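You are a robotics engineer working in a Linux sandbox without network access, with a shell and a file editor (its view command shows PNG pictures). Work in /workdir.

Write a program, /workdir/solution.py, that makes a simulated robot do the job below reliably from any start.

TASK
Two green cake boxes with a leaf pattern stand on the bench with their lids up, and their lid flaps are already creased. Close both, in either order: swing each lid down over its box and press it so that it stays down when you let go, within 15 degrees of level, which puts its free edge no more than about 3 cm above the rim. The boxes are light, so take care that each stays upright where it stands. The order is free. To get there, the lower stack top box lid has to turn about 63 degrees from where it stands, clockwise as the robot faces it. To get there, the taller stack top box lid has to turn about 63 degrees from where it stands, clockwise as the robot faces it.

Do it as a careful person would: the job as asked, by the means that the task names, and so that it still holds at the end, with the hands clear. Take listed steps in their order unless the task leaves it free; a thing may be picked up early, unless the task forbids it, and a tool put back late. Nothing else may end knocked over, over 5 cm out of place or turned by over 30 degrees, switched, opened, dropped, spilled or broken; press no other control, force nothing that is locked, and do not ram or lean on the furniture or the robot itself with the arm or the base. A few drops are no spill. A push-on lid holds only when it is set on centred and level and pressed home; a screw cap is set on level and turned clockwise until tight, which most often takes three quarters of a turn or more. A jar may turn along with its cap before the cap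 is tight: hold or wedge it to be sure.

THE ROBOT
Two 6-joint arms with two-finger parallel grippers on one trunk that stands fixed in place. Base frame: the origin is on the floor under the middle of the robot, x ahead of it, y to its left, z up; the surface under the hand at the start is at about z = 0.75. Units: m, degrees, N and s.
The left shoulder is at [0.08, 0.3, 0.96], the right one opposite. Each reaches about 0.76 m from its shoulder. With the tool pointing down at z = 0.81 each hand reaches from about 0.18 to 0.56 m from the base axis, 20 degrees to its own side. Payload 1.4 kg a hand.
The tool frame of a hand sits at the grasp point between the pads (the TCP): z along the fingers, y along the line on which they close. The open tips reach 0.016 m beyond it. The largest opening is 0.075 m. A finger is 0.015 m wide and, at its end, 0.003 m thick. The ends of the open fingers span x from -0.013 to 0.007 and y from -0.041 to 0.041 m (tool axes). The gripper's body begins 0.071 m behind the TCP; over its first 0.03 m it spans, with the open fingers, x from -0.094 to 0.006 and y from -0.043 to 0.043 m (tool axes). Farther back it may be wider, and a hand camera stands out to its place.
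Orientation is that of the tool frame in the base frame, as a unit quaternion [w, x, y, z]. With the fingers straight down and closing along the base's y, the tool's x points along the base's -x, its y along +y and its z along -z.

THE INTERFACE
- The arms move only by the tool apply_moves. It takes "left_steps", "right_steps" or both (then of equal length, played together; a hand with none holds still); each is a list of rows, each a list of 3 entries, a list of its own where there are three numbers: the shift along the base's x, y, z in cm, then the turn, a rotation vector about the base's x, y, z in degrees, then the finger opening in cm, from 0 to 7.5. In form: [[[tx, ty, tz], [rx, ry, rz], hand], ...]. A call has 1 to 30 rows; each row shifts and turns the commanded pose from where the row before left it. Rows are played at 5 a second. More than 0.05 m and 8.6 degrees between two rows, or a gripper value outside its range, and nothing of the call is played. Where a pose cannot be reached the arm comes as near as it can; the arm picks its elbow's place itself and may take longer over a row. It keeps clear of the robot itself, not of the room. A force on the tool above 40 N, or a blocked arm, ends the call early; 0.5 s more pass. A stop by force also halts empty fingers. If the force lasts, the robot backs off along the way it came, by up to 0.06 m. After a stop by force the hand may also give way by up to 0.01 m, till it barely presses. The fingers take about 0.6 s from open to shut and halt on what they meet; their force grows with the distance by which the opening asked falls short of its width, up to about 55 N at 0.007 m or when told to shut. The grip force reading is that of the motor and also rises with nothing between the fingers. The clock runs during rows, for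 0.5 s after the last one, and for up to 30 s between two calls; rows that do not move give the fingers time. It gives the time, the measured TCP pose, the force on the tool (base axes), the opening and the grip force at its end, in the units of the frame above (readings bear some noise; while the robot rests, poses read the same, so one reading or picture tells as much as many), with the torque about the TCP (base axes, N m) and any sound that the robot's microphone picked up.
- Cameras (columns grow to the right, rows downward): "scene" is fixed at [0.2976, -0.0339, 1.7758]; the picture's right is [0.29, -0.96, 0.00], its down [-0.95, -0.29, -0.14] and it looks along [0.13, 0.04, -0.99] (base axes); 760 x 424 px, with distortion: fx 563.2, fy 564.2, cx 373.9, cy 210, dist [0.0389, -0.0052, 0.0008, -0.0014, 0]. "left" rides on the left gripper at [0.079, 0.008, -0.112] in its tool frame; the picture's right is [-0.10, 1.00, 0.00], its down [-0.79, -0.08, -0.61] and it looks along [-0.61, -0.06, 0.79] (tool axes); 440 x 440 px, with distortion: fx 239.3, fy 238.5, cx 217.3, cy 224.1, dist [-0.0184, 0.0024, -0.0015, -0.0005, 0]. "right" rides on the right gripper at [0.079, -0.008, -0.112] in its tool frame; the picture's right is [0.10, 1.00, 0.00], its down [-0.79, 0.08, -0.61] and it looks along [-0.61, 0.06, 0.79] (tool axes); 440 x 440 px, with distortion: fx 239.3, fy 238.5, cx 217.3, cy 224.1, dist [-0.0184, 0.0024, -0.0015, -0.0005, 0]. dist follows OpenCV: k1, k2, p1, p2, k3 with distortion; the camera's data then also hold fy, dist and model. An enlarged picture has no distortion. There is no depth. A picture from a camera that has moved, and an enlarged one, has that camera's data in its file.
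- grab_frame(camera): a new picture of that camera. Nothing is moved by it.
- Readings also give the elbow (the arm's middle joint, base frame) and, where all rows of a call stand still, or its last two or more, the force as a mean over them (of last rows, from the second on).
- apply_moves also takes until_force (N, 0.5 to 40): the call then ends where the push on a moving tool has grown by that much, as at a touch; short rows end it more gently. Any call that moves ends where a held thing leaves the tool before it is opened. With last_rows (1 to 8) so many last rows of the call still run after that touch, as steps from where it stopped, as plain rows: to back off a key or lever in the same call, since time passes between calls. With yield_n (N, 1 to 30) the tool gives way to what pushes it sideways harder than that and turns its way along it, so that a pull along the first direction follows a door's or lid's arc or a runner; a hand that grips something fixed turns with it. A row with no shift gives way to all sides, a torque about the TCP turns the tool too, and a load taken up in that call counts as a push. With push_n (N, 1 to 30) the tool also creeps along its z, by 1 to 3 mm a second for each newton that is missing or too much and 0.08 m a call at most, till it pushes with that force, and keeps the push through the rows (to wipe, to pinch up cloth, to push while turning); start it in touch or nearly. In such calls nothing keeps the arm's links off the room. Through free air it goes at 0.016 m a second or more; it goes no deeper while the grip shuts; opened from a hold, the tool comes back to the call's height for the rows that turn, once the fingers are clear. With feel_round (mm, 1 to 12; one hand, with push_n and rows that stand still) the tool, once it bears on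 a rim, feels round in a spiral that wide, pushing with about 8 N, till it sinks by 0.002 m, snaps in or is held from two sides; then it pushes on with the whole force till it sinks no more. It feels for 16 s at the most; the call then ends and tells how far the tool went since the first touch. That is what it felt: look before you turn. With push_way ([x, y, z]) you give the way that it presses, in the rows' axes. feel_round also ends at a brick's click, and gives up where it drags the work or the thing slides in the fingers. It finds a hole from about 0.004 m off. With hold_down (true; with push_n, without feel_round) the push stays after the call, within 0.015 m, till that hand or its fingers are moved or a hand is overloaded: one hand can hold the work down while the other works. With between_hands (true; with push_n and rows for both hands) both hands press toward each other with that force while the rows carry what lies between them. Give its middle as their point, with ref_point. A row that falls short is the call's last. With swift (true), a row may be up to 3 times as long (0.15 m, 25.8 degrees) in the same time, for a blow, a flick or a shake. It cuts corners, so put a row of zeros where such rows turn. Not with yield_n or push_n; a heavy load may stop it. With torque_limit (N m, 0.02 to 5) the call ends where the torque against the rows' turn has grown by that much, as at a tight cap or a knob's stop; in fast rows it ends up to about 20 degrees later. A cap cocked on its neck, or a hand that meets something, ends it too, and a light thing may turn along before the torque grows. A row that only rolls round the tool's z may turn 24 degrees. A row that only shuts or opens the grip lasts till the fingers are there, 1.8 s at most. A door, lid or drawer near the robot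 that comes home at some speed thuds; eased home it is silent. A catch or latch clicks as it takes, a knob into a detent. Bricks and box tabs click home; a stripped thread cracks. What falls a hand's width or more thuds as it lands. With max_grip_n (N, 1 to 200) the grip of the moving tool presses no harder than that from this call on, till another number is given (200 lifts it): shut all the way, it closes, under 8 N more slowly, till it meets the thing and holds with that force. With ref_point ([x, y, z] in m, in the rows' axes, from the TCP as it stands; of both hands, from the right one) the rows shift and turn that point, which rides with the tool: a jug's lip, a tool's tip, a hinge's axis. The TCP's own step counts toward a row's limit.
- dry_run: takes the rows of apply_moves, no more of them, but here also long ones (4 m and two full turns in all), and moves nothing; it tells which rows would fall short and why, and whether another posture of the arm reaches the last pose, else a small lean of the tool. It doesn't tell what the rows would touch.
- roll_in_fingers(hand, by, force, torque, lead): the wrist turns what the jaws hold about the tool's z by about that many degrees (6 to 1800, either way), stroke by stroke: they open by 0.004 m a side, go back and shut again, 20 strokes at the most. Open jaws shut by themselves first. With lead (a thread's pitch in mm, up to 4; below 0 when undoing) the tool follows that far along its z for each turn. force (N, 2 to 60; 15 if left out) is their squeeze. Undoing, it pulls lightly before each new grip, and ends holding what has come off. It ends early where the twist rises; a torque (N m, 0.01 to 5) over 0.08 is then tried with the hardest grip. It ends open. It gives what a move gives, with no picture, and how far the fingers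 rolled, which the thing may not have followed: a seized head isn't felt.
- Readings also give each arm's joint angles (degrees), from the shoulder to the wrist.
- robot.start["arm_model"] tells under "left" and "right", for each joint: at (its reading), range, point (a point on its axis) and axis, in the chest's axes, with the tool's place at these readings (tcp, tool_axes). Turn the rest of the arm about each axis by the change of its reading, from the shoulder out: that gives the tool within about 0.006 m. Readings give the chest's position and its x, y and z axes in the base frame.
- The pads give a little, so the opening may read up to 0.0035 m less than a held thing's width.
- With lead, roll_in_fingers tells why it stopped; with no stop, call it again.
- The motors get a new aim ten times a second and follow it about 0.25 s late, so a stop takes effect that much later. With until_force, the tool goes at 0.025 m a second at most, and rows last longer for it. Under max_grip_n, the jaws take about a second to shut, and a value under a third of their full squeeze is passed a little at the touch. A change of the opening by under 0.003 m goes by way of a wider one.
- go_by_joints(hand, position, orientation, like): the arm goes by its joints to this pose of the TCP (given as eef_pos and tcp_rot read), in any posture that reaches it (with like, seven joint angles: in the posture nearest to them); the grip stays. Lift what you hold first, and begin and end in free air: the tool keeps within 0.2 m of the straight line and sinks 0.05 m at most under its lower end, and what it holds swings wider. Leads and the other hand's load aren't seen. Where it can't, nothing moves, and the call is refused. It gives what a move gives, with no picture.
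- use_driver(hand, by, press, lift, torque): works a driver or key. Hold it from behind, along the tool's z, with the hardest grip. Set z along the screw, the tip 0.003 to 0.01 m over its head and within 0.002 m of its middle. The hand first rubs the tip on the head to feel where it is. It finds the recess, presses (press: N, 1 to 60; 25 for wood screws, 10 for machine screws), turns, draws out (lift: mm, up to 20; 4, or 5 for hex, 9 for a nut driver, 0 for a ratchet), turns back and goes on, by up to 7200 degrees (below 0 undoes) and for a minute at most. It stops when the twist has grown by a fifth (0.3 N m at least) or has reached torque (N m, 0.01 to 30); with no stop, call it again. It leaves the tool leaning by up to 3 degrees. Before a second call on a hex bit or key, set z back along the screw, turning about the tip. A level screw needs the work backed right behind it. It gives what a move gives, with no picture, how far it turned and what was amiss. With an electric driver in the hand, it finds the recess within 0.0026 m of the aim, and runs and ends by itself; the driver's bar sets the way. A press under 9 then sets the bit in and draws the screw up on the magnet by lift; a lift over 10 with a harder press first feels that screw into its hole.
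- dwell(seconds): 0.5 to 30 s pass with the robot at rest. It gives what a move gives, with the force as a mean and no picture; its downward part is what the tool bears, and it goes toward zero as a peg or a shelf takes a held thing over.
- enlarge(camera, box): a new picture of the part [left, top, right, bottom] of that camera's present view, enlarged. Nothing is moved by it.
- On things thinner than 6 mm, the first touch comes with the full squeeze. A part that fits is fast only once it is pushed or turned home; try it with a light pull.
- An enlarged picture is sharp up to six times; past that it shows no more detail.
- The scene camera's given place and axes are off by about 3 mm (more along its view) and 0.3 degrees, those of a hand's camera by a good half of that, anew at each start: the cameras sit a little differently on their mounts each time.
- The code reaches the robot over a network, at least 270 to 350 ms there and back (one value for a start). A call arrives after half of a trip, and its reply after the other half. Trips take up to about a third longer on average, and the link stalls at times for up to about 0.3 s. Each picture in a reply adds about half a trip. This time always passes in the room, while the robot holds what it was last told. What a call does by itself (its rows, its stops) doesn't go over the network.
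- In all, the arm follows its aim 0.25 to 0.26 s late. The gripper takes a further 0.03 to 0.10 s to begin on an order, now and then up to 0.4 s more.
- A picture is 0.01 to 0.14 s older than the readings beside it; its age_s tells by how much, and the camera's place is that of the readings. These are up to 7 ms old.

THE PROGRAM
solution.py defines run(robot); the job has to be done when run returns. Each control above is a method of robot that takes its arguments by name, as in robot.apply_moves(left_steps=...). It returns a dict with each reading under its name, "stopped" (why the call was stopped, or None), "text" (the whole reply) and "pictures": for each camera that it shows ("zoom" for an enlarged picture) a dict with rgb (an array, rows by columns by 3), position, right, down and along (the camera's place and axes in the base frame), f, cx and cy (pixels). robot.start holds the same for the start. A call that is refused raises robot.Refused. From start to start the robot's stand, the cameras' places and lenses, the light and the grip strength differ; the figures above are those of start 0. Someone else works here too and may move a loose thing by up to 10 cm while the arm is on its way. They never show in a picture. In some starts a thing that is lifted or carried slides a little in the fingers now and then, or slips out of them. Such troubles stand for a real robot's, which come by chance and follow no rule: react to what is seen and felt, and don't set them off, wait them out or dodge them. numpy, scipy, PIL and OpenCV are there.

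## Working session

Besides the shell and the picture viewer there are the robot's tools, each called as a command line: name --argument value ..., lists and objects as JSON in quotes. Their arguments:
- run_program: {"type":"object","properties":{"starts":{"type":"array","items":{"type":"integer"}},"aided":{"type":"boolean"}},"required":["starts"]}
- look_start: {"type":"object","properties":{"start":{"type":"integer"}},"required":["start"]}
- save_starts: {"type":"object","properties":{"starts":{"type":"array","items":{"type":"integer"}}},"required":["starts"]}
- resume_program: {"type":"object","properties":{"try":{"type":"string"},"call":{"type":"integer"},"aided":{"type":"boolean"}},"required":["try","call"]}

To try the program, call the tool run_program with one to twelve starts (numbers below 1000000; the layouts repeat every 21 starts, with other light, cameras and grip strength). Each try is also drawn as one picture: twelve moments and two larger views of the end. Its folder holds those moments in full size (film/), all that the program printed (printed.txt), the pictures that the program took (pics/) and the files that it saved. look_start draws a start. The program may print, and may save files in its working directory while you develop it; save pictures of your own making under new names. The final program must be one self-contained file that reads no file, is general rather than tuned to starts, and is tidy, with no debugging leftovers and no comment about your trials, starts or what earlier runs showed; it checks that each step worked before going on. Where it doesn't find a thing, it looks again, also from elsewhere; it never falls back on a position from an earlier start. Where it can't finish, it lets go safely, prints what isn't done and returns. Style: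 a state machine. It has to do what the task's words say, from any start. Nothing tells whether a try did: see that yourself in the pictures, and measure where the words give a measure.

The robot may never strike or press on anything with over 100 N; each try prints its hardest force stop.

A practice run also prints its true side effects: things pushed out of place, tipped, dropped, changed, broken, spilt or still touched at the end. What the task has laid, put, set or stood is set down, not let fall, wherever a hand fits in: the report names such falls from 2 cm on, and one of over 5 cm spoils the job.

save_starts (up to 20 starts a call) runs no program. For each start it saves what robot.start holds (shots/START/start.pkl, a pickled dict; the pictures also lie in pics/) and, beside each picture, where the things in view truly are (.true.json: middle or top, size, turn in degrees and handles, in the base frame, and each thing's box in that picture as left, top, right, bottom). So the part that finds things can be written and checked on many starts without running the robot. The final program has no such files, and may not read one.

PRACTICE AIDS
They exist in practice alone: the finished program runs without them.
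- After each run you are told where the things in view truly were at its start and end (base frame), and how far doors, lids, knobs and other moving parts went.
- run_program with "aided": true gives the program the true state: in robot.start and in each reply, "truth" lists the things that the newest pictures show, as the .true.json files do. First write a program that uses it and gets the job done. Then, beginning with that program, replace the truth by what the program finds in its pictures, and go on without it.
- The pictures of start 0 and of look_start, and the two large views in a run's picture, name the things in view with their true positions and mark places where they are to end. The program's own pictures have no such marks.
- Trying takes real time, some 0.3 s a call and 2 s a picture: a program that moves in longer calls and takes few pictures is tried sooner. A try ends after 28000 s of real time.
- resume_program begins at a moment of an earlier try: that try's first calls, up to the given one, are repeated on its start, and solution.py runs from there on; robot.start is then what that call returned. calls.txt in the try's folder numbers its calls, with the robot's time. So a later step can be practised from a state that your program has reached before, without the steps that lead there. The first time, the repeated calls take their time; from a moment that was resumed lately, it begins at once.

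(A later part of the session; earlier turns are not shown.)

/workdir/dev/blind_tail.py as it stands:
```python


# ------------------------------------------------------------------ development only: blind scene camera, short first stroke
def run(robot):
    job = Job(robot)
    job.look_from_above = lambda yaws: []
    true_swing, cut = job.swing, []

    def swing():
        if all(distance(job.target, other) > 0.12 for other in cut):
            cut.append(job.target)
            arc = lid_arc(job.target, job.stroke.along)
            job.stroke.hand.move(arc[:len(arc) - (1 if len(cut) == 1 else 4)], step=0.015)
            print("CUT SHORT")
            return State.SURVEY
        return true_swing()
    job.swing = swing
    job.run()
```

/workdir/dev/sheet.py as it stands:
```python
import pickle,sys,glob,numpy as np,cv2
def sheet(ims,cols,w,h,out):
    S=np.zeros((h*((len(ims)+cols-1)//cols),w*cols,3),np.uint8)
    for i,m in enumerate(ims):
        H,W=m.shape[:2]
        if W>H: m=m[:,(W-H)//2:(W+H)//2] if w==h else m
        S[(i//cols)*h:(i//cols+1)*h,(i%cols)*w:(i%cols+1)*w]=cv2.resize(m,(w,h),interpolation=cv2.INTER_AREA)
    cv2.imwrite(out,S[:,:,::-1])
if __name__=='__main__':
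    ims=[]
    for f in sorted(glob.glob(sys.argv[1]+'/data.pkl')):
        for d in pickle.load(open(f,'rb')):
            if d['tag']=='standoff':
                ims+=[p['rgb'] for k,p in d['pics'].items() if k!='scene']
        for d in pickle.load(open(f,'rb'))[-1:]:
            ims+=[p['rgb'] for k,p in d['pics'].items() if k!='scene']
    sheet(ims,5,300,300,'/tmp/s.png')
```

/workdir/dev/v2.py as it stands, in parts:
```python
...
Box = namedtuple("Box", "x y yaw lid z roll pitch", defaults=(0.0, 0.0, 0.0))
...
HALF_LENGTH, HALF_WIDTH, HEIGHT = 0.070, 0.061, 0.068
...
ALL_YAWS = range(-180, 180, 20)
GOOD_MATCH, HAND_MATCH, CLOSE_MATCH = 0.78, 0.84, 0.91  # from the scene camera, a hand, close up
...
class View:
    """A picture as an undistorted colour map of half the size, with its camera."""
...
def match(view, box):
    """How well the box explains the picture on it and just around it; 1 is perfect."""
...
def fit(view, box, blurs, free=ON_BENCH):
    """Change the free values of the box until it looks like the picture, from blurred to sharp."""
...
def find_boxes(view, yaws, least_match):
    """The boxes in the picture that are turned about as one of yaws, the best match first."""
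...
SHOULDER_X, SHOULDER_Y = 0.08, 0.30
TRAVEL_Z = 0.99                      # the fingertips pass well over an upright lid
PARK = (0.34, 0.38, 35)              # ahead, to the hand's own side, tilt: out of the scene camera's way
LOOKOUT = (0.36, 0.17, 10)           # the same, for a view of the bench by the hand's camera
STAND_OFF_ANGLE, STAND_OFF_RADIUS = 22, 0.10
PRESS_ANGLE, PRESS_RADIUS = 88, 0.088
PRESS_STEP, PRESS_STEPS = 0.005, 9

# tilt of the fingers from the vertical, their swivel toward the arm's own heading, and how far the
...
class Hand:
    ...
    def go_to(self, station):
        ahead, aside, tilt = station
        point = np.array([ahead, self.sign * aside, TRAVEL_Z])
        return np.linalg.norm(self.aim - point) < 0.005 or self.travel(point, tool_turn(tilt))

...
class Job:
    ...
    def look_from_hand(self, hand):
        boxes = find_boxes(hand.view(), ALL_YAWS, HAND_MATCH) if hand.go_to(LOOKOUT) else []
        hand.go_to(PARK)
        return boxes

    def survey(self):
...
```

```bash
cd /workdir && cp dev/v2.py solution.py && cat > dev/t6.py <<'EOF'
import sys,pickle,glob,time,numpy as np
sys.path.insert(0,'/workdir'); sys.path.insert(0,'/workdir/dev')
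import cv2; cv2.setNumThreads(1)
import v2 as S
from multiprocessing import Pool
from sheet import sheet
TRUE={3:(.5,.119),4:(.5,.069),8:(.55,.119),10:(.5,.069),5:(.55,.119)}
jobs=[(s,d) for s in TRUE for d in pickle.load(open(f'runs/011_start{s}/data.pkl','rb'))]
sheet([d['pic']['rgb'] for s,d in jobs if s in (4,)],6,240,240,'/tmp/s.png')
def work(j):
    s,d=j; v=S.View(d['pic']); out=[]
    for b in S.find_boxes(v,S.ALL_YAWS,0.55):
        r=S.fit(v,b,(3,1.5),free=S.Box._fields)
        x,y=TRUE[s]; ty=min((y,y-.24),key=lambda t:abs(t-b.y))
        out.append(f"[{'L' if ty==y else 'R'} d=({(b.x-x)*1e3:4.0f},{(b.y-ty)*1e3:4.0f}) yaw {b.yaw:4.0f} lid {b.lid:3.0f} q {S.match(v,b):.2f} | lid {r.lid:3.0f} q {S.match(v,r):.2f}]")
    return (d['station'],d['tag'],d['side'],s,' '.join(out))
with Pool() as p:
    for r in sorted(p.map(work,jobs)): print(*r)
EOF
nproc; time python dev/t6.py
```

```text
2
0 open left 3 [L d=(   4, -11) yaw   -2 lid  28 q 0.98 | lid  28 q 0.98] [R d=(  -1, -16) yaw   -2 lid  26 q 0.95 | lid  26 q 0.95] [R d=( 111,-143) yaw -175 lid  81 q 0.59 | lid  81 q 0.59]
0 open left 4 [L d=(  32, -25) yaw   -0 lid  27 q 0.88 | lid  29 q 0.98]
0 open left 5 [R d=(  11,  -3) yaw    1 lid  28 q 0.96 | lid  25 q 0.96] [L d=(   8,   0) yaw   -0 lid  29 q 0.93 | lid  30 q 0.93]
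0 open left 8 [R d=(  19,   0) yaw    5 lid  23 q 0.95 | lid  28 q 0.96] [L d=( -10,   3) yaw    4 lid  25 q 0.91 | lid  29 q 0.94] [R d=( 188,-126) yaw   14 lid 108 q 0.68 | lid 119 q 0.68]
0 open left 10 [L d=(  29, -32) yaw    3 lid  23 q 0.87 | lid  30 q 0.98] [R d=(  79, -74) yaw -181 lid  87 q 0.61 | lid  84 q 0.84]
0 open right 3 [R d=(   6,   2) yaw    4 lid  24 q 0.95 | lid  27 q 0.97]
0 open right 4 [R d=(  -6,  -8) yaw    0 lid  26 q 0.97 | lid  27 q 0.98] [L d=( -13, -13) yaw    1 lid  28 q 0.93 | lid  25 q 0.93]
0 open right 5 [R d=(  -5,   3) yaw    2 lid  27 q 0.93 | lid  27 q 0.95]
0 open right 8 [L d=( -17,  -8) yaw    0 lid  29 q 0.92 | lid  26 q 0.95] [R d=( -22,  -0) yaw   -1 lid  30 q 0.91 | lid  27 q 0.96]
0 open right 10 [R d=(  -6,  -2) yaw   -1 lid  28 q 0.96 | lid  26 q 0.98] [L d=(  -6,  -7) yaw    0 lid  27 q 0.92 | lid  24 q 0.93]
0 shut left 3 [R d=(  -2, -15) yaw   -2 lid  81 q 0.98 | lid  80 q 0.99] [L d=(   3, -10) yaw   -2 lid  82 q 0.98 | lid  83 q 0.99]
0 shut left 4 [L d=(  30, -22) yaw   -1 lid  75 q 0.89 | lid  84 q 0.98] [R d=(  52, -43) yaw -184 lid  86 q 0.78 | lid  87 q 0.98]
0 shut left 5 [R d=(  13,  -5) yaw    0 lid  82 q 0.98 | lid  82 q 0.99] [L d=(   8,   2) yaw   -0 lid  82 q 0.97 | lid  84 q 0.98]
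0 shut left 8 [R d=(  20,   1) yaw    6 lid  81 q 0.97 | lid  83 q 0.98] [L d=( -13,   6) yaw    5 lid  85 q 0.97 | lid  85 q 0.98]
0 shut left 10 [L d=(  27, -32) yaw    1 lid  75 q 0.89 | lid  83 q 0.99] [R d=(  77, -74) yaw -182 lid  87 q 0.73 | lid  88 q 0.97]
0 shut right 3 [R d=(   8,   3) yaw    5 lid  83 q 0.98 | lid  83 q 0.99] [L d=( -17,  -2) yaw    4 lid  83 q 0.97 | lid  82 q 0.99]
0 shut right 4 [R d=(  -5,  -8) yaw    0 lid  83 q 0.98 | lid  85 q 0.98] [L d=( -14, -13) yaw    1 lid  83 q 0.96 | lid  82 q 0.98]
0 shut right 5 [R d=(  -3,   0) yaw    3 lid  84 q 0.97 | lid  84 q 0.98] [L d=( -22,  -3) yaw    3 lid  85 q 0.93 | lid  86 q 0.97]
0 shut right 8 [L d=( -21,  -1) yaw   -1 lid  86 q 0.94 | lid  83 q 0.98] [R d=( -19,  -0) yaw   -1 lid  88 q 0.93 | lid  84 q 0.98]
0 shut right 10 [R d=(  -5,  -1) yaw   -1 lid  84 q 0.98 | lid  85 q 0.98] [L d=(  -5,  -2) yaw   -0 lid  85 q 0.97 | lid  82 q 0.98]
1 open left 3 [L d=(   4,  -9) yaw   -1 lid  27 q 0.99 | lid  26 q 0.99] [R d=(   0, -12) yaw   -1 lid  28 q 0.98 | lid  26 q 0.98]
1 open left 4 [L d=(  30, -19) yaw    1 lid  27 q 0.93 | lid  27 q 0.98] [R d=(  40, -38) yaw    2 lid  28 q 0.84 | lid  21 q 0.96]
1 open left 5 [L d=(   8,   2) yaw    1 lid  28 q 0.98 | lid  26 q 0.98] [R d=(  12,   1) yaw    1 lid  31 q 0.98 | lid  28 q 0.98]
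1 open left 8 [R d=(  17,  -1) yaw    5 lid  24 q 0.97 | lid  28 q 0.98] [L d=( -11,  -0) yaw    5 lid  24 q 0.96 | lid  26 q 0.98] [R d=( 117, -86) yaw -153 lid  55 q 0.55 | lid  52 q 0.62]
1 open left 10 [L d=(  25, -34) yaw    3 lid  21 q 0.91 | lid  27 q 0.99]
1 open right 3 [R d=(   9,  -3) yaw    4 lid  25 q 0.97 | lid  27 q 0.99] [L d=( 210, 236) yaw  -88 lid  98 q 0.57 | lid  98 q 0.46]
1 open right 4 [R d=(  -5, -11) yaw    0 lid  26 q 0.97 | lid  25 q 0.98] [L d=( -10, -15) yaw    1 lid  27 q 0.94 | lid  23 q 0.95]
1 open right 5 [R d=(  -2,  -2) yaw    2 lid  26 q 0.96 | lid  27 q 0.97] [L d=( -16,  -9) yaw    3 lid  27 q 0.92 | lid  23 q 0.93]
1 open right 8 [R d=( -20,   0) yaw   -2 lid  30 q 0.94 | lid  26 q 0.98] [L d=( -15,  -5) yaw    1 lid  28 q 0.89 | lid  24 q 0.92]
1 open right 10 [R d=(  -5,  -3) yaw   -0 lid  27 q 0.97 | lid  25 q 0.98] [L d=(  -4,  -6) yaw   -0 lid  27 q 0.94 | lid  24 q 0.94]
1 shut left 3 [R d=(  -0, -12) yaw   -2 lid  80 q 0.99 | lid  80 q 0.99] [L d=(   4,  -8) yaw   -2 lid  83 q 0.98 | lid  83 q 0.99]
1 shut left 4 [L d=(  30, -19) yaw   -1 lid  78 q 0.90 | lid  83 q 0.98] [R d=(  40, -40) yaw  176 lid  93 q 0.81 | lid  91 q 0.97]
1 shut left 5 [R d=(  11,  -2) yaw    0 lid  82 q 0.98 | lid  83 q 0.99] [L d=(   6,   4) yaw   -0 lid  83 q 0.98 | lid  84 q 0.98]
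1 shut left 8 [R d=(  17,   1) yaw    6 lid  81 q 0.98 | lid  84 q 0.98] [L d=( -14,   3) yaw    5 lid  85 q 0.97 | lid  84 q 0.98]
1 shut left 10 [L d=(  24, -32) yaw    2 lid  77 q 0.92 | lid  83 q 0.99]
1 shut right 3 [R d=(  11,  -2) yaw    4 lid  83 q 0.98 | lid  83 q 0.99] [L d=( -11,  -5) yaw    4 lid  83 q 0.98 | lid  82 q 0.99]
1 shut right 4 [R d=(  -5, -10) yaw    0 lid  84 q 0.97 | lid  85 q 0.97] [L d=( -12, -13) yaw    0 lid  82 q 0.96 | lid  79 q 0.97]
1 shut right 5 [R d=(  -1,  -4) yaw    3 lid  84 q 0.97 | lid  84 q 0.98] [L d=( -18,  -6) yaw    2 lid  83 q 0.96 | lid  83 q 0.98]
1 shut right 8 [L d=( -19,   2) yaw   -2 lid  87 q 0.97 | lid  84 q 0.98] [R d=( -17,   0) yaw   -1 lid  87 q 0.95 | lid  83 q 0.98]
1 shut right 10 [R d=(  -4,  -3) yaw   -1 lid  86 q 0.97 | lid  85 q 0.97] [L d=(  -5,  -2) yaw   -0 lid  86 q 0.96 | lid  81 q 0.98]
3 open left 3 [L d=(   4, -12) yaw   -2 lid  27 q 0.99 | lid  26 q 0.99] [R d=(  -1, -15) yaw   -1 lid  28 q 0.98 | lid  28 q 0.98] [R d=(  71,-106) yaw -174 lid  54 q 0.58 | lid  63 q 0.69]
3 open left 4 [L d=(  35, -26) yaw    0 lid  26 q 0.91 | lid  26 q 0.98] [R d=(  46, -47) yaw    1 lid  31 q 0.85 | lid  26 q 0.96]
3 open left 5 [L d=(   9,   2) yaw    1 lid  28 q 0.98 | lid  28 q 0.98] [R d=(  13,  -1) yaw    1 lid  29 q 0.98 | lid  28 q 0.97]
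3 open left 8 [R d=(  12,  -2) yaw    5 lid  24 q 0.96 | lid  28 q 0.97] [L d=( -15,  -2) yaw    5 lid  24 q 0.95 | lid  26 q 0.98]
3 open left 10 [L d=(  27, -41) yaw    3 lid  21 q 0.90 | lid  27 q 0.99] [R d=(  57, -74) yaw    3 lid  27 q 0.82 | lid  24 q 0.97]
3 open right 3 [R d=(  12,  -0) yaw    4 lid  25 q 0.96 | lid  26 q 0.98] [L d=( -10,  -3) yaw    5 lid  26 q 0.93 | lid  25 q 0.94]
3 open right 4 [R d=(  -7, -12) yaw    0 lid  26 q 0.98 | lid  28 q 0.99] [L d=( -13, -16) yaw    1 lid  27 q 0.95 | lid  23 q 0.97]
3 open right 5 [R d=(  -2,  -1) yaw    2 lid  26 q 0.96 | lid  26 q 0.97] [L d=( -18,  -8) yaw    4 lid  26 q 0.92 | lid  23 q 0.92]
3 open right 8 [R d=( -26,   1) yaw   -1 lid  29 q 0.92 | lid  26 q 0.97] [L d=( -23,  -5) yaw    2 lid  28 q 0.89 | lid  24 q 0.92]
3 open right 10 [R d=(  -7,  -2) yaw   -1 lid  27 q 0.98 | lid  25 q 0.98] [L d=(  -7,  -6) yaw    0 lid  27 q 0.95 | lid  22 q 0.96]
3 shut left 3 [R d=(  -1, -15) yaw   -2 lid  81 q 0.99 | lid  80 q 0.99] [L d=(   4, -10) yaw   -2 lid  83 q 0.98 | lid  84 q 0.98]
3 shut left 4 [R d=(  44, -43) yaw    1 lid  72 q 0.94 | lid  74 q 0.98] [L d=(  34, -24) yaw   -0 lid  77 q 0.90 | lid  83 q 0.98]
3 shut left 5 [R d=(  12,  -4) yaw    1 lid  81 q 0.98 | lid  82 q 0.98] [L d=(   7,   3) yaw   -0 lid  83 q 0.98 | lid  85 q 0.98]
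3 shut left 8 [R d=(  13,  -1) yaw    5 lid  81 q 0.97 | lid  81 q 0.98] [L d=( -17,   0) yaw    4 lid  85 q 0.97 | lid  85 q 0.98]
3 shut left 10 [R d=(  52, -70) yaw    2 lid  64 q 0.95 | lid  65 q 0.97] [L d=(  26, -39) yaw    2 lid  76 q 0.90 | lid  83 q 0.99]
3 shut right 3 [L d=( -10,  -3) yaw    4 lid  82 q 0.98 | lid  81 q 0.99] [R d=(  14,  -1) yaw    4 lid  83 q 0.97 | lid  82 q 0.98]
3 shut right 4 [R d=(  -7, -11) yaw    0 lid  83 q 0.97 | lid  85 q 0.96] [L d=( -14, -14) yaw    1 lid  82 q 0.96 | lid  80 q 0.97]
3 shut right 5 [R d=(  -1,  -3) yaw    3 lid  85 q 0.97 | lid  85 q 0.98] [L d=( -19,  -5) yaw    2 lid  84 q 0.96 | lid  81 q 0.98]
3 shut right 8 [L d=( -26,   1) yaw   -1 lid  86 q 0.95 | lid  86 q 0.97] [R d=( -22,   2) yaw   -0 lid  87 q 0.95 | lid  85 q 0.98]
3 shut right 10 [R d=(  -6,  -2) yaw   -1 lid  85 q 0.98 | lid  84 q 0.97] [L d=(  -7,  -1) yaw    1 lid  85 q 0.96 | lid  81 q 0.97]
real	3m45.508s
user	7m13.167s
sys	0m0.522s
```

View /tmp/s.png

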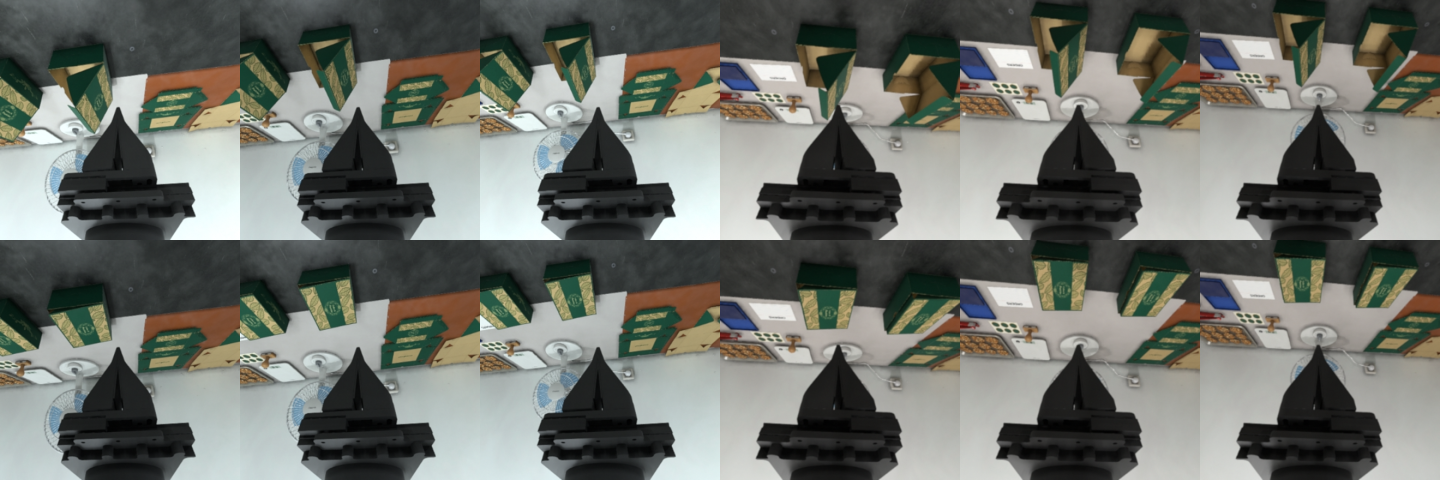

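```bash
cd /workdir && python - <<'EOF'
s = open('dev/v2.py').read()
def rep(a, b):
    global s
    assert s.count(a) == 1, (s.count(a), a)
    s = s.replace(a, b)

rep('''TRAVEL_Z = 0.99                      # the fingertips pass well over an upright lid
PARK = (0.34, 0.38, 35)              # ahead, to the hand's own side, tilt: out of the scene camera's way
LOOKOUT = (0.36, 0.17, 10)           # the same, for a view of the bench by the hand's camera
''', '''TRAVEL_Z = 0.99  # the fingertips pass well over an upright lid

# places of the fingertip: ahead, to the hand's own side, height, and the tilt of the fingers
PARK = (0.34, 0.38, TRAVEL_Z, 35)  # out of the scene camera's way
LOOKOUT = (0.36, 0.13, 1.10, 30)   # the hand's camera sees the bench past the fingers

''')
rep('''        ahead, aside, tilt = station
        point = np.array([ahead, self.sign * aside, TRAVEL_Z])
''', '''        ahead, aside, height, tilt = station
        point = np.array([ahead, self.sign * aside, height])
''')
rep('''        boxes = find_boxes(hand.view(), ALL_YAWS, HAND_MATCH) if hand.go_to(LOOKOUT) else []
        hand.go_to(PARK)
        return boxes
''', '''        """The boxes on this hand's side. The lid angle is fitted with the camera's lean left free."""
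        view = hand.view() if hand.go_to(LOOKOUT) else None
        hand.go_to(PARK)
        boxes = find_boxes(view, ALL_YAWS, HAND_MATCH) if view else []
        return [box._replace(lid=fit(view, box, (3, 1.5), free=Box._fields).lid)
                for box in boxes if hand.sign * box.y > -HALF_WIDTH]
''')
open('dev/v3.py', 'w').write(s)
EOF
awk 'length > 110 {print FILENAME": "FNR": "length}' dev/v3.py; cat dev/v3.py dev/blind_tail.py > solution.py
```

```text
(no output)
```

run_program --starts '[3,4,10,11]'

```text
start 3: the program ran to its end; ended at 178 s after 71 calls; force stops 0; side effects: none; picture: runs/012_start3/film.png
truly, at the start (base frame, m): lower stack top box lid middle [0.5, 0.154, 0.871], turned to 27.4 degrees (shut 90.0, open -25.0); taller stack top box lid middle [0.5, -0.086, 0.871], turned to 27.4 degrees (shut 90.0, open -25.0); lower stack top box left dust flap middle [0.434, 0.134, 0.861], turned to 94.9 degrees (shut 89.0, open 0.0); taller stack top box left dust flap middle [0.434, -0.106, 0.861], turned to 94.9 degrees (shut 89.0, open 0.0); taller stack top box tuck flap middle [0.5, -0.123, 0.919], turned to 95.3 degrees (shut 82.0, open 0.0); lower stack top box tuck flap middle [0.5, 0.117, 0.919], turned to 95.3 degrees (shut 82.0, open 0.0); cake box middle [0.5, -0.121, 0.784], turned 0.0 degrees; cake box middle [0.5, 0.119, 0.784], turned 0.0 degrees; lower stack top box right dust flap middle [0.566, 0.134, 0.861], turned to 94.9 degrees (shut 89.0, open 0.0); order card middle [0.6, -0.3, 0.75], turned -88.0 degrees; taller stack top box right dust flap middle [0.566, -0.106, 0.861], turned to 94.9 degrees (shut 89.0, open 0.0); ink pad middle [0.599, -0.455, 0.757], turned -90.0 degrees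; top green box blank tuck flap middle [0.648, 0.413, 0.758], turned to -0.1 degrees (shut 90.0, open 0.0); green box blank tuck flap middle [0.645, 0.42, 0.754], turned to 0.0 degrees (shut 90.0, open 0.0); green box blank tuck flap middle [0.651, 0.426, 0.756], turned to -0.0 degrees (shut 90.0, open 0.0); green box blank tuck flap middle [0.652, 0.446, 0.752], turned to 0.0 degrees (shut 90.0, open 0.0)
truly, at the end (base frame, m): lower stack top box lid middle [0.497, 0.123, 0.825], turned to 83.3 degrees (shut 90.0, open -25.0); taller stack top box lid middle [0.5, -0.12, 0.825], turned to 83.3 degrees (shut 90.0, open -25.0); taller stack top box tuck flap middle [0.5, -0.18, 0.822], turned to 95.1 degrees (shut 82.0, open 0.0); taller stack top box left dust flap middle [0.435, -0.122, 0.803], turned to 95.2 degrees (shut 89.0, open 0.0); lower stack top box left dust flap middle [0.431, 0.121, 0.803], turned to 95.3 degrees (shut 89.0, open 0.0); ink pad middle [0.599, -0.455, 0.757], turned -90.0 degrees; order card middle [0.6, -0.3, 0.75], turned -88.0 degrees; cake box middle [0.5, -0.123, 0.784], turned 0.0 degrees; cake box middle [0.497, 0.12, 0.784], turned -1.0 degrees; taller stack top box right dust flap middle [0.566, -0.123, 0.803], turned to 95.3 degrees (shut 89.0, open 0.0); lower stack top box tuck flap middle [0.497, 0.063, 0.822], turned to 95.1 degrees (shut 82.0, open 0.0); lower stack top box right dust flap middle [0.563, 0.12, 0.803], turned to 95.3 degrees (shut 89.0, open 0.0); top green box blank tuck flap middle [0.648, 0.413, 0.758], turned to -0.1 degrees (shut 90.0, open 0.0); green box blank tuck flap middle [0.645, 0.42, 0.754], turned to 0.0 degrees (shut 90.0, open 0.0); green box blank tuck flap middle [0.646, 0.421, 0.753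], turned to 0.0 degrees (shut 90.0, open 0.0); green box blank tuck flap middle [0.651, 0.426, 0.756], turned to -0.0 degrees (shut 90.0, open 0.0)
truly, parts that move: lower stack top box lid turns from 90 (shut) to -25 (open) degrees: 27.4 at the start, 27.4 to 95.8 on the way, 83.3 at the end; taller stack top box lid turns from 90 (shut) to -25 (open) degrees: 27.4 at the start, 27.4 to 95.7 on the way, 83.3 at the end; lower stack top box left dust flap turns from 89 (shut) to 0 (open) degrees: 94.9 at the start, 94.9 to 95.5 on the way, 95.3 at the end; taller stack top box left dust flap turns from 89 (shut) to 0 (open) degrees: 94.9 at the start, 94.9 to 95.2 on the way, 95.2 at the end; taller stack top box tuck flap turns from 82 (shut) to 0 (open) degrees: 95.3 at the start, 95.1 to 95.3 on the way, 95.1 at the end; lower stack top box tuck flap turns from 82 (shut) to 0 (open) degrees: 95.3 at the start, 95.1 to 95.3 on the way, 95.1 at the end; lower stack top box right dust flap turns from 89 (shut) to 0 (open) degrees: 94.9 at the start, 94.9 to 95.5 on the way, 95.3 at the end; taller stack top box right dust flap turns from 89 (shut) to 0 (open) degrees: 94.9 at the start, 94.9 to 95.4 on the way, 95.3 at the end
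Seen: box at (0.505, 0.107), turned -2 degrees, lid 63.1 degrees above level; box at (0.512, -0.122), turned 4 degrees, lid 63.3 degrees above level
CUT SHORT
Seen: box at (0.505, 0.108), turned -2 degrees, lid 21.7 degrees above level; box at (0.512, -0.122), turned 5 degrees, lid 64.1 degrees above level
Seen: box at (0.503, 0.109), turned -2 degrees, lid 6.6 degrees above level; box at (0.512, -0.122), turned 4 degrees, lid 63.9 degrees above level
CUT SHORT
Seen: box at (0.502, 0.109), turned -2 degrees, lid 6.5 degrees above level; box at (0.513, -0.124), turned 4 degrees, lid 38.3 degrees above level
Seen: box at (0.503, 0.109), turned -2 degrees, lid 6.9 degrees above level; box at (0.515, -0.123), turned 4 degrees, lid 6.9 degrees above level
Shut: box at (0.503, 0.109), turned -2 degrees, lid 6.9 degrees above level
Shut: box at (0.515, -0.123), turned 4 degrees, lid 6.9 degrees above level

start 4: the program ran to its end; ended at 190 s after 81 calls; force stops 0; side effects: none; picture: runs/012_start4/film.png
truly, at the start (base frame, m): lower stack top box lid middle [0.5, 0.104, 0.871], turned to 27.4 degrees (shut 90.0, open -25.0); taller stack top box lid middle [0.5, -0.136, 0.871], turned to 27.4 degrees (shut 90.0, open -25.0); taller stack top box left dust flap middle [0.434, -0.156, 0.861], turned to 94.9 degrees (shut 89.0, open 0.0); taller stack top box tuck flap middle [0.5, -0.173, 0.919], turned to 95.3 degrees (shut 82.0, open 0.0); cake box middle [0.5, -0.171, 0.784], turned 0.0 degrees; lower stack top box left dust flap middle [0.434, 0.084, 0.861], turned to 94.9 degrees (shut 89.0, open 0.0); taller stack top box right dust flap middle [0.566, -0.156, 0.861], turned to 94.9 degrees (shut 89.0, open 0.0); order card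 middle [0.6, -0.35, 0.75], turned -88.0 degrees; lower stack top box tuck flap middle [0.5, 0.067, 0.919], turned to 95.3 degrees (shut 82.0, open 0.0); cake box middle [0.5, 0.069, 0.784], turned 0.0 degrees; lower stack top box right dust flap middle [0.566, 0.084, 0.861], turned to 94.9 degrees (shut 89.0, open 0.0); top green box blank tuck flap middle [0.648, 0.363, 0.758], turned to -0.1 degrees (shut 90.0, open 0.0); green box blank tuck flap middle [0.645, 0.37, 0.754], turned to 0.0 degrees (shut 90.0, open 0.0); green box blank tuck flap middle [0.648, 0.363, 0.757], turned to -0.1 degrees (shut 90.0, open 0.0); green box blank tuck flap middle [0.646, 0.371, 0.753], turned to 0.0 degrees (shut 90.0, open 0.0); green box blank tuck flap middle [0.651, 0.376, 0.756], turned to -0.0 degrees (shut 90.0, open 0.0)
truly, at the end (base frame, m): lower stack top box lid middle [0.498, 0.073, 0.825], turned to 83.2 degrees (shut 90.0, open -25.0); taller stack top box lid middle [0.501, -0.17, 0.825], turned to 83.2 degrees (shut 90.0, open -25.0); taller stack top box tuck flap middle [0.501, -0.23, 0.822], turned to 95.1 degrees (shut 82.0, open 0.0); taller stack top box left dust flap middle [0.435, -0.173, 0.803], turned to 95.3 degrees (shut 89.0, open 0.0); cake box middle [0.501, -0.173, 0.784], turned 0.0 degrees; lower stack top box left dust flap middle [0.432, 0.071, 0.803], turned to 95.0 degrees (shut 89.0, open 0.0); order card middle [0.6, -0.35, 0.75], turned -88.0 degrees; ink pad middle [0.599, -0.505, 0.757], turned -90.0 degrees; green box blank tuck flap middle [0.645, 0.37, 0.754], turned to 0.0 degrees (shut 90.0, open 0.0); top green box blank tuck flap middle [0.648, 0.363, 0.758], turned to -0.1 degrees (shut 90.0, open 0.0); green box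 blank tuck flap middle [0.646, 0.371, 0.753], turned to 0.0 degrees (shut 90.0, open 0.0); green box blank tuck flap middle [0.651, 0.376, 0.756], turned to -0.0 degrees (shut 90.0, open 0.0); green box blank tuck flap middle [0.652, 0.396, 0.752], turned to 0.0 degrees (shut 90.0, open 0.0); cake box middle [0.498, 0.071, 0.784], turned -1.0 degrees; lower stack top box right dust flap middle [0.564, 0.07, 0.803], turned to 95.0 degrees (shut 89.0, open 0.0); lower stack top box tuck flap middle [0.497, 0.013, 0.822], turned to 95.1 degrees (shut 82.0, open 0.0)
truly, parts that move: lower stack top box lid turns from 90 (shut) to -25 (open) degrees: 27.4 at the start, 27.4 to 95.7 on the way, 83.2 at the end; taller stack top box lid turns from 90 (shut) to -25 (open) degrees: 27.4 at the start, 27.4 to 95.7 on the way, 83.2 at the end; taller stack top box left dust flap turns from 89 (shut) to 0 (open) degrees: 94.9 at the start, 94.9 to 95.4 on the way, 95.3 at the end; taller stack top box tuck flap turns from 82 (shut) to 0 (open) degrees: 95.3 at the start, 95.1 to 95.3 on the way, 95.1 at the end; lower stack top box left dust flap turns from 89 (shut) to 0 (open) degrees: 94.9 at the start, 94.9 to 95 on the way, 95 at the end; taller stack top box right dust flap turns from 89 (shut) to 0 (open) degrees: 94.9 at the start, 94.9 to 95.4 on the way, 95.3 at the end; lower stack top box tuck flap turns from 82 (shut) to 0 (open) degrees: 95.3 at the start, 95.1 to 95.3 on the way, 95.1 at the end; lower stack top box right dust flap turns from 89 (shut) to 0 (open) degrees: 94.9 at the start, 94.9 to 95 on the way, 95 at the end
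Seen: box at (0.534, 0.043), turned 0 degrees, lid 63.1 degrees above level; box at (0.492, -0.182), turned 1 degrees, lid 63.9 degrees above level
Not where it was seen before: box at (0.501, 0.056), turned 0 degrees, lid 63.1 degrees above level
CUT SHORT
Seen: box at (0.535, 0.043), turned 0 degrees, lid 24.3 degrees above level; box at (0.493, -0.183), turned 0 degrees, lid 63.3 degrees above level
Not where it was seen before: box at (0.499, 0.055), turned 0 degrees, lid 24.3 degrees above level
Seen: box at (0.533, 0.045), turned 0 degrees, lid 7.6 degrees above level; box at (0.493, -0.183), turned 0 degrees, lid 64.3 degrees above level
CUT SHORT
Seen: box at (0.534, 0.045), turned -1 degrees, lid 6.6 degrees above level; box at (0.494, -0.184), turned 1 degrees, lid 39.6 degrees above level
Seen: box at (0.534, 0.045), turned -1 degrees, lid 7.1 degrees above level; box at (0.495, -0.185), turned 1 degrees, lid 5.8 degrees above level
Shut: box at (0.534, 0.045), turned -1 degrees, lid 7.1 degrees above level
Shut: box at (0.495, -0.185), turned 1 degrees, lid 5.8 degrees above level

start 10: the program ran to its end; ended at 190 s after 82 calls; force stops 0; side effects: none; picture: runs/012_start10/film.png
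truly, at the start (base frame, m): lower stack top box lid middle [0.5, 0.104, 0.871], turned to 27.4 degrees (shut 90.0, open -25.0); taller stack top box lid middle [0.5, -0.136, 0.871], turned to 27.4 degrees (shut 90.0, open -25.0); taller stack top box left dust flap middle [0.434, -0.156, 0.861], turned to 94.9 degrees (shut 89.0, open 0.0); taller stack top box tuck flap middle [0.5, -0.173, 0.919], turned to 95.3 degrees (shut 82.0, open 0.0); cake box middle [0.5, -0.171, 0.784], turned 0.0 degrees; lower stack top box left dust flap middle [0.434, 0.084, 0.861], turned to 94.9 degrees (shut 89.0, open 0.0); taller stack top box right dust flap middle [0.566, -0.156, 0.861], turned to 94.9 degrees (shut 89.0, open 0.0); order card middle [0.6, -0.35, 0.75], turned -88.0 degrees; lower stack top box tuck flap middle [0.5, 0.067, 0.919], turned to 95.3 degrees (shut 82.0, open 0.0); cake box middle [0.5, 0.069, 0.784], turned 0.0 degrees; lower stack top box right dust flap middle [0.566, 0.084, 0.861], turned to 94.9 degrees (shut 89.0, open 0.0); top green box blank tuck flap middle [0.648, 0.363, 0.758], turned to -0.1 degrees (shut 90.0, open 0.0); green box blank tuck flap middle [0.645, 0.37, 0.754], turned to 0.0 degrees (shut 90.0, open 0.0); green box blank tuck flap middle [0.646, 0.371, 0.753], turned to 0.0 degrees (shut 90.0, open 0.0); green box blank tuck flap middle [0.651, 0.376, 0.756], turned to -0.0 degrees (shut 90.0, open 0.0); ink pad middle [0.599, -0.505, 0.757], turned -90.0 degrees
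truly, at the end (base frame, m): lower stack top box lid middle [0.499, 0.072, 0.825], turned to 83.5 degrees (shut 90.0, open -25.0); taller stack top box lid middle [0.5, -0.171, 0.825], turned to 83.3 degrees (shut 90.0, open -25.0); taller stack top box tuck flap middle [0.5, -0.232, 0.822], turned to 95.1 degrees (shut 82.0, open 0.0); taller stack top box left dust flap middle [0.434, -0.173, 0.803], turned to 95.1 degrees (shut 89.0, open 0.0); cake box middle [0.5, -0.174, 0.784], turned 0.0 degrees; lower stack top box left dust flap middle [0.433, 0.07, 0.803], turned to 95.3 degrees (shut 89.0, open 0.0); taller stack top box right dust flap middle [0.566, -0.174, 0.803], turned to 95.1 degrees (shut 89.0, open 0.0); order card middle [0.6, -0.35, 0.75], turned -88.0 degrees; ink pad middle [0.599, -0.505, 0.757], turned -90.0 degrees; green box blank tuck flap middle [0.645, 0.37, 0.754], turned to 0.0 degrees (shut 90.0, open 0.0); top green box blank tuck flap middle [0.648, 0.363, 0.758], turned to -0.1 degrees (shut 90.0, open 0.0); green box blank tuck flap middle [0.646, 0.371, 0.753], turned to 0.0 degrees (shut 90.0, open 0.0); green box blank tuck flap middle [0.651, 0.376, 0.756], turned to -0.0 degrees (shut 90.0, open 0.0); green box blank tuck flap middle [0.652, 0.396, 0.752], turned to 0.0 degrees (shut 90.0, open 0.0); cake box middle [0.499, 0.07, 0.784], turned 0.0 degrees; lower stack top box right dust flap middle [0.565, 0.069, 0.803], turned to 95.3 degrees (shut 89.0, open 0.0)
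truly, parts that move: lower stack top box lid turns from 90 (shut) to -25 (open) degrees: 27.4 at the start, 27.4 to 95.9 on the way, 83.5 at the end; taller stack top box lid turns from 90 (shut) to -25 (open) degrees: 27.4 at the start, 27.4 to 95.7 on the way, 83.3 at the end; taller stack top box left dust flap turns from 89 (shut) to 0 (open) degrees: 94.9 at the start, 94.9 to 95.1 on the way, 95.1 at the end; taller stack top box tuck flap turns from 82 (shut) to 0 (open) degrees: 95.3 at the start, 95.1 to 95.3 on the way, 95.1 at the end; lower stack top box left dust flap turns from 89 (shut) to 0 (open) degrees: 94.9 at the start, 94.9 to 96.5 on the way, 95.3 at the end; taller stack top box right dust flap turns from 89 (shut) to 0 (open) degrees: 94.9 at the start, 94.9 to 95.1 on the way, 95.1 at the end; lower stack top box tuck flap turns from 82 (shut) to 0 (open) degrees: 95.3 at the start, 95.1 to 95.3 on the way, 95.1 at the end; lower stack top box right dust flap turns from 89 (shut) to 0 (open) degrees: 94.9 at the start, 94.9 to 96.5 on the way, 95.3 at the end
Seen: box at (0.528, 0.026), turned 3 degrees, lid 62.9 degrees above level; box at (0.493, -0.173), turned -1 degrees, lid 64.1 degrees above level
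Not where it was seen before: box at (0.501, 0.056), turned 3 degrees, lid 62.9 degrees above level
CUT SHORT
Seen: box at (0.530, 0.029), turned 4 degrees, lid 22.5 degrees above level; box at (0.493, -0.173), turned -1 degrees, lid 64.0 degrees above level
Not where it was seen before: box at (0.497, 0.053), turned 4 degrees, lid 22.5 degrees above level
Seen: box at (0.526, 0.029), turned 3 degrees, lid 7.4 degrees above level; box at (0.493, -0.173), turned -1 degrees, lid 64.2 degrees above level
CUT SHORT
Seen: box at (0.527, 0.029), turned 2 degrees, lid 6.5 degrees above level; box at (0.492, -0.176), turned 0 degrees, lid 39.4 degrees above level
Seen: box at (0.527, 0.029), turned 2 degrees, lid 7.2 degrees above level; box at (0.494, -0.176), turned -1 degrees, lid 5.8 degrees above level
Shut: box at (0.527, 0.029), turned 2 degrees, lid 7.2 degrees above level
Shut: box at (0.494, -0.176), turned -1 degrees, lid 5.8 degrees above level

start 11: the program ran to its end; ended at 189 s after 83 calls; force stops 0; side effects: none; picture: runs/012_start11/film.png
truly, at the start (base frame, m): lower stack top box lid middle [0.55, 0.154, 0.871], turned to 27.4 degrees (shut 90.0, open -25.0); taller stack top box lid middle [0.55, -0.086, 0.871], turned to 27.4 degrees (shut 90.0, open -25.0); lower stack top box left dust flap middle [0.484, 0.134, 0.861], turned to 94.9 degrees (shut 89.0, open 0.0); taller stack top box left dust flap middle [0.484, -0.106, 0.861], turned to 94.9 degrees (shut 89.0, open 0.0); taller stack top box tuck flap middle [0.55, -0.123, 0.919], turned to 95.3 degrees (shut 82.0, open 0.0); lower stack top box tuck flap middle [0.55, 0.117, 0.919], turned to 95.3 degrees (shut 82.0, open 0.0); cake box middle [0.55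, -0.121, 0.784], turned 0.0 degrees; cake box middle [0.55, 0.119, 0.784], turned 0.0 degrees; order card middle [0.65, -0.3, 0.75], turned -88.0 degrees; taller stack top box right dust flap middle [0.616, -0.106, 0.861], turned to 94.9 degrees (shut 89.0, open 0.0); ink pad middle [0.649, -0.455, 0.757], turned -90.0 degrees; top green box blank tuck flap middle [0.698, 0.413, 0.758], turned to -0.1 degrees (shut 90.0, open 0.0); green box blank tuck flap middle [0.695, 0.42, 0.754], turned to 0.0 degrees (shut 90.0, open 0.0); green box blank tuck flap middle [0.701, 0.426, 0.756], turned to -0.0 degrees (shut 90.0, open 0.0); green box blank tuck flap middle [0.702, 0.446, 0.752], turned to 0.0 degrees (shut 90.0, open 0.0); ink pad lid middle [0.721, -0.455, 0.752], turned to 180.0 degrees (shut 0.0, open 180.0)
truly, at the end (base frame, m): lower stack top box lid middle [0.548, 0.122, 0.825], turned to 83.3 degrees (shut 90.0, open -25.0); taller stack top box lid middle [0.55, -0.121, 0.825], turned to 83.3 degrees (shut 90.0, open -25.0); taller stack top box tuck flap middle [0.55, -0.181, 0.822], turned to 95.1 degrees (shut 82.0, open 0.0); taller stack top box left dust flap middle [0.484, -0.123, 0.803], turned to 95.1 degrees (shut 89.0, open 0.0); lower stack top box left dust flap middle [0.482, 0.12, 0.803], turned to 95.1 degrees (shut 89.0, open 0.0); cake box middle [0.55, -0.123, 0.784], turned 0.0 degrees; cake box middle [0.548, 0.12, 0.784], turned -1.0 degrees; ink pad middle [0.649, -0.455, 0.757], turned -90.0 degrees; order card middle [0.65, -0.3, 0.75], turned -88.0 degrees; lower stack top box tuck flap middle [0.547, 0.062, 0.822], turned to 95.1 degrees (shut 82.0, open 0.0); lower stack top box right dust flap middle [0.614, 0.119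, 0.803], turned to 95.0 degrees (shut 89.0, open 0.0); green box blank tuck flap middle [0.695, 0.42, 0.754], turned to 0.0 degrees (shut 90.0, open 0.0); top green box blank tuck flap middle [0.698, 0.413, 0.758], turned to -0.1 degrees (shut 90.0, open 0.0); green box blank tuck flap middle [0.701, 0.426, 0.756], turned to -0.0 degrees (shut 90.0, open 0.0)
truly, parts that move: lower stack top box lid turns from 90 (shut) to -25 (open) degrees: 27.4 at the start, 27.4 to 95.7 on the way, 83.3 at the end; taller stack top box lid turns from 90 (shut) to -25 (open) degrees: 27.4 at the start, 27.4 to 95.7 on the way, 83.3 at the end; lower stack top box left dust flap turns from 89 (shut) to 0 (open) degrees: 94.9 at the start, 94.9 to 95.1 on the way, 95.1 at the end; taller stack top box left dust flap turns from 89 (shut) to 0 (open) degrees: 94.9 at the start, 94.9 to 95.1 on the way, 95.1 at the end; taller stack top box tuck flap turns from 82 (shut) to 0 (open) degrees: 95.3 at the start, 95.1 to 95.3 on the way, 95.1 at the end; lower stack top box tuck flap turns from 82 (shut) to 0 (open) degrees: 95.3 at the start, 95.1 to 95.3 on the way, 95.1 at the end; taller stack top box right dust flap turns from 89 (shut) to 0 (open) degrees: 94.9 at the start, 94.9 to 95.1 on the way, 95.1 at the end; top green box blank tuck flap turns from 90 (shut) to 0 (open) degrees: -0.1 at the start, -0.1 to -0.1 on the way, -0.1 at the end
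Seen: box at (0.564, 0.110), turned -1 degrees, lid 64.2 degrees above level; box at (0.571, -0.102), turned 0 degrees, lid 64.4 degrees above level
CUT SHORT
Seen: box at (0.565, 0.111), turned 0 degrees, lid 22.9 degrees above level; box at (0.571, -0.102), turned -1 degrees, lid 65.1 degrees above level
Seen: box at (0.563, 0.112), turned -1 degrees, lid 5.3 degrees above level; box at (0.571, -0.103), turned 0 degrees, lid 65.0 degrees above level
Not where it was seen before: box at (0.547, -0.118), turned 0 degrees, lid 65.0 degrees above level
CUT SHORT
Seen: box at (0.562, 0.112), turned -1 degrees, lid 5.2 degrees above level; box at (0.571, -0.105), turned 1 degrees, lid 35.2 degrees above level
Not where it was seen before: box at (0.550, -0.118), turned 1 degrees, lid 35.2 degrees above level
Seen: box at (0.563, 0.112), turned -1 degrees, lid 5.5 degrees above level; box at (0.573, -0.103), turned 0 degrees, lid 5.2 degrees above level
Shut: box at (0.563, 0.112), turned -1 degrees, lid 5.5 degrees above level
Shut: box at (0.573, -0.103), turned 0 degrees, lid 5.2 degrees above level
```

```bash
cd /workdir && cp dev/v3.py solution.py && ls shots/3 shots/3/pics && python -c "
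import json;d=json.load(open('/workdir/shots/3/pics/000_scene.true.json'));print(str(d)[:700])"
```

```text
shots/3:
pics
start.pkl

shots/3/pics:
000_left.json
000_left.png
000_left.true.json
000_right.json
000_right.png
000_right.true.json
000_scene.json
000_scene.png
000_scene.true.json
{'time_s': 0.0, 'things': [{'name': 'lower stack top box lid', 'centre': [0.5, 0.154, 0.871], 'handles': [[0.5, 0.127, 0.924]], 'moves': 'turns', 'axis': [1.0, 0.0, 0.0], 'pivot': [0.5, 0.181, 0.818], 'now': 27.4, 'shut_open': [90.0, -25.0], 'box': [253, 129, 290, 229]}, {'name': 'taller stack top box lid', 'centre': [0.5, -0.086, 0.871], 'handles': [[0.5, -0.113, 0.924]], 'moves': 'turns', 'axis': [1.0, 0.0, 0.0], 'pivot': [0.5, -0.059, 0.818], 'now': 27.4, 'shut_open': [90.0, -25.0], 'box': [389, 100, 444, 201]}, {'name': 'lower stack top box left dust flap', 'centre': [0.434, 0.134, 0.861], 'moves': 'turns', 'axis': [0.0, -0.46, 0.89], 'pivot': [0.432, 0.153, 0.871], 'now': 94.9, 'shut_op
```

save_starts --starts '[5000,5001,5002,5003,5004,5005,5006,5007,5008,5009,5010,5011,5012,5013,5014,5015,5016,5017,5018,5019]'

```text
shots/5000: start.pkl, pics/000_scene.true.json, pics/000_right.true.json, pics/000_left.true.json
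shots/5001: start.pkl, pics/000_scene.true.json, pics/000_right.true.json, pics/000_left.true.json
shots/5002: start.pkl, pics/000_scene.true.json, pics/000_right.true.json, pics/000_left.true.json
shots/5003: start.pkl, pics/000_scene.true.json, pics/000_right.true.json, pics/000_left.true.json
shots/5004: start.pkl, pics/000_scene.true.json, pics/000_right.true.json, pics/000_left.true.json
shots/5005: start.pkl, pics/000_scene.true.json, pics/000_right.true.json, pics/000_left.true.json
shots/5006: start.pkl, pics/000_scene.true.json, pics/000_right.true.json, pics/000_left.true.json
shots/5007: start.pkl, pics/000_scene.true.json, pics/000_right.true.json, pics/000_left.true.json
shots/5008: start.pkl, pics/000_scene.true.json, pics/000_right.true.json, pics/000_left.true.json
shots/5009: start.pkl, pics/000_scene.true.json, pics/000_right.true.json, pics/000_left.true.json
shots/5010: start.pkl, pics/000_scene.true.json, pics/000_right.true.json, pics/000_left.true.json
shots/5011: start.pkl, pics/000_scene.true.json, pics/000_right.true.json, pics/000_left.true.json
shots/5012: start.pkl, pics/000_scene.true.json, pics/000_right.true.json, pics/000_left.true.json
shots/5013: start.pkl, pics/000_scene.true.json, pics/000_right.true.json, pics/000_left.true.json
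shots/5014: start.pkl, pics/000_scene.true.json, pics/000_right.true.json, pics/000_left.true.json
shots/5015: start.pkl, pics/000_scene.true.json, pics/000_right.true.json, pics/000_left.true.json
shots/5016: start.pkl, pics/000_scene.true.json, pics/000_right.true.json, pics/000_left.true.json
shots/5017: start.pkl, pics/000_scene.true.json, pics/000_right.true.json, pics/000_left.true.json
shots/5018: start.pkl, pics/000_scene.true.json, pics/000_right.true.json, pics/000_left.true.json
shots/5019: start.pkl, pics/000_scene.true.json, pics/000_right.true.json, pics/000_left.true.json
```

save_starts --starts '[600100,600101,600102,600103,600104,600105,600106,600107,600108,600109,600110,600111,600112,600113,600114,600115,600116,600117,600118,600119]'

```text
shots/600100: start.pkl, pics/000_scene.true.json, pics/000_right.true.json, pics/000_left.true.json
shots/600101: start.pkl, pics/000_scene.true.json, pics/000_right.true.json, pics/000_left.true.json
shots/600102: start.pkl, pics/000_scene.true.json, pics/000_right.true.json, pics/000_left.true.json
shots/600103: start.pkl, pics/000_scene.true.json, pics/000_right.true.json, pics/000_left.true.json
shots/600104: start.pkl, pics/000_scene.true.json, pics/000_right.true.json, pics/000_left.true.json
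shots/600105: start.pkl, pics/000_scene.true.json, pics/000_right.true.json, pics/000_left.true.json
shots/600106: start.pkl, pics/000_scene.true.json, pics/000_right.true.json, pics/000_left.true.json
shots/600107: start.pkl, pics/000_scene.true.json, pics/000_right.true.json, pics/000_left.true.json
shots/600108: start.pkl, pics/000_scene.true.json, pics/000_right.true.json, pics/000_left.true.json
shots/600109: start.pkl, pics/000_scene.true.json, pics/000_right.true.json, pics/000_left.true.json
shots/600110: start.pkl, pics/000_scene.true.json, pics/000_right.true.json, pics/000_left.true.json
shots/600111: start.pkl, pics/000_scene.true.json, pics/000_right.true.json, pics/000_left.true.json
shots/600112: start.pkl, pics/000_scene.true.json, pics/000_right.true.json, pics/000_left.true.json
shots/600113: start.pkl, pics/000_scene.true.json, pics/000_right.true.json, pics/000_left.true.json
shots/600114: start.pkl, pics/000_scene.true.json, pics/000_right.true.json, pics/000_left.true.json
shots/600115: start.pkl, pics/000_scene.true.json, pics/000_right.true.json, pics/000_left.true.json
shots/600116: start.pkl, pics/000_scene.true.json, pics/000_right.true.json, pics/000_left.true.json
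shots/600117: start.pkl, pics/000_scene.true.json, pics/000_right.true.json, pics/000_left.true.json
shots/600118: start.pkl, pics/000_scene.true.json, pics/000_right.true.json, pics/000_left.true.json
shots/600119: start.pkl, pics/000_scene.true.json, pics/000_right.true.json, pics/000_left.true.json
```

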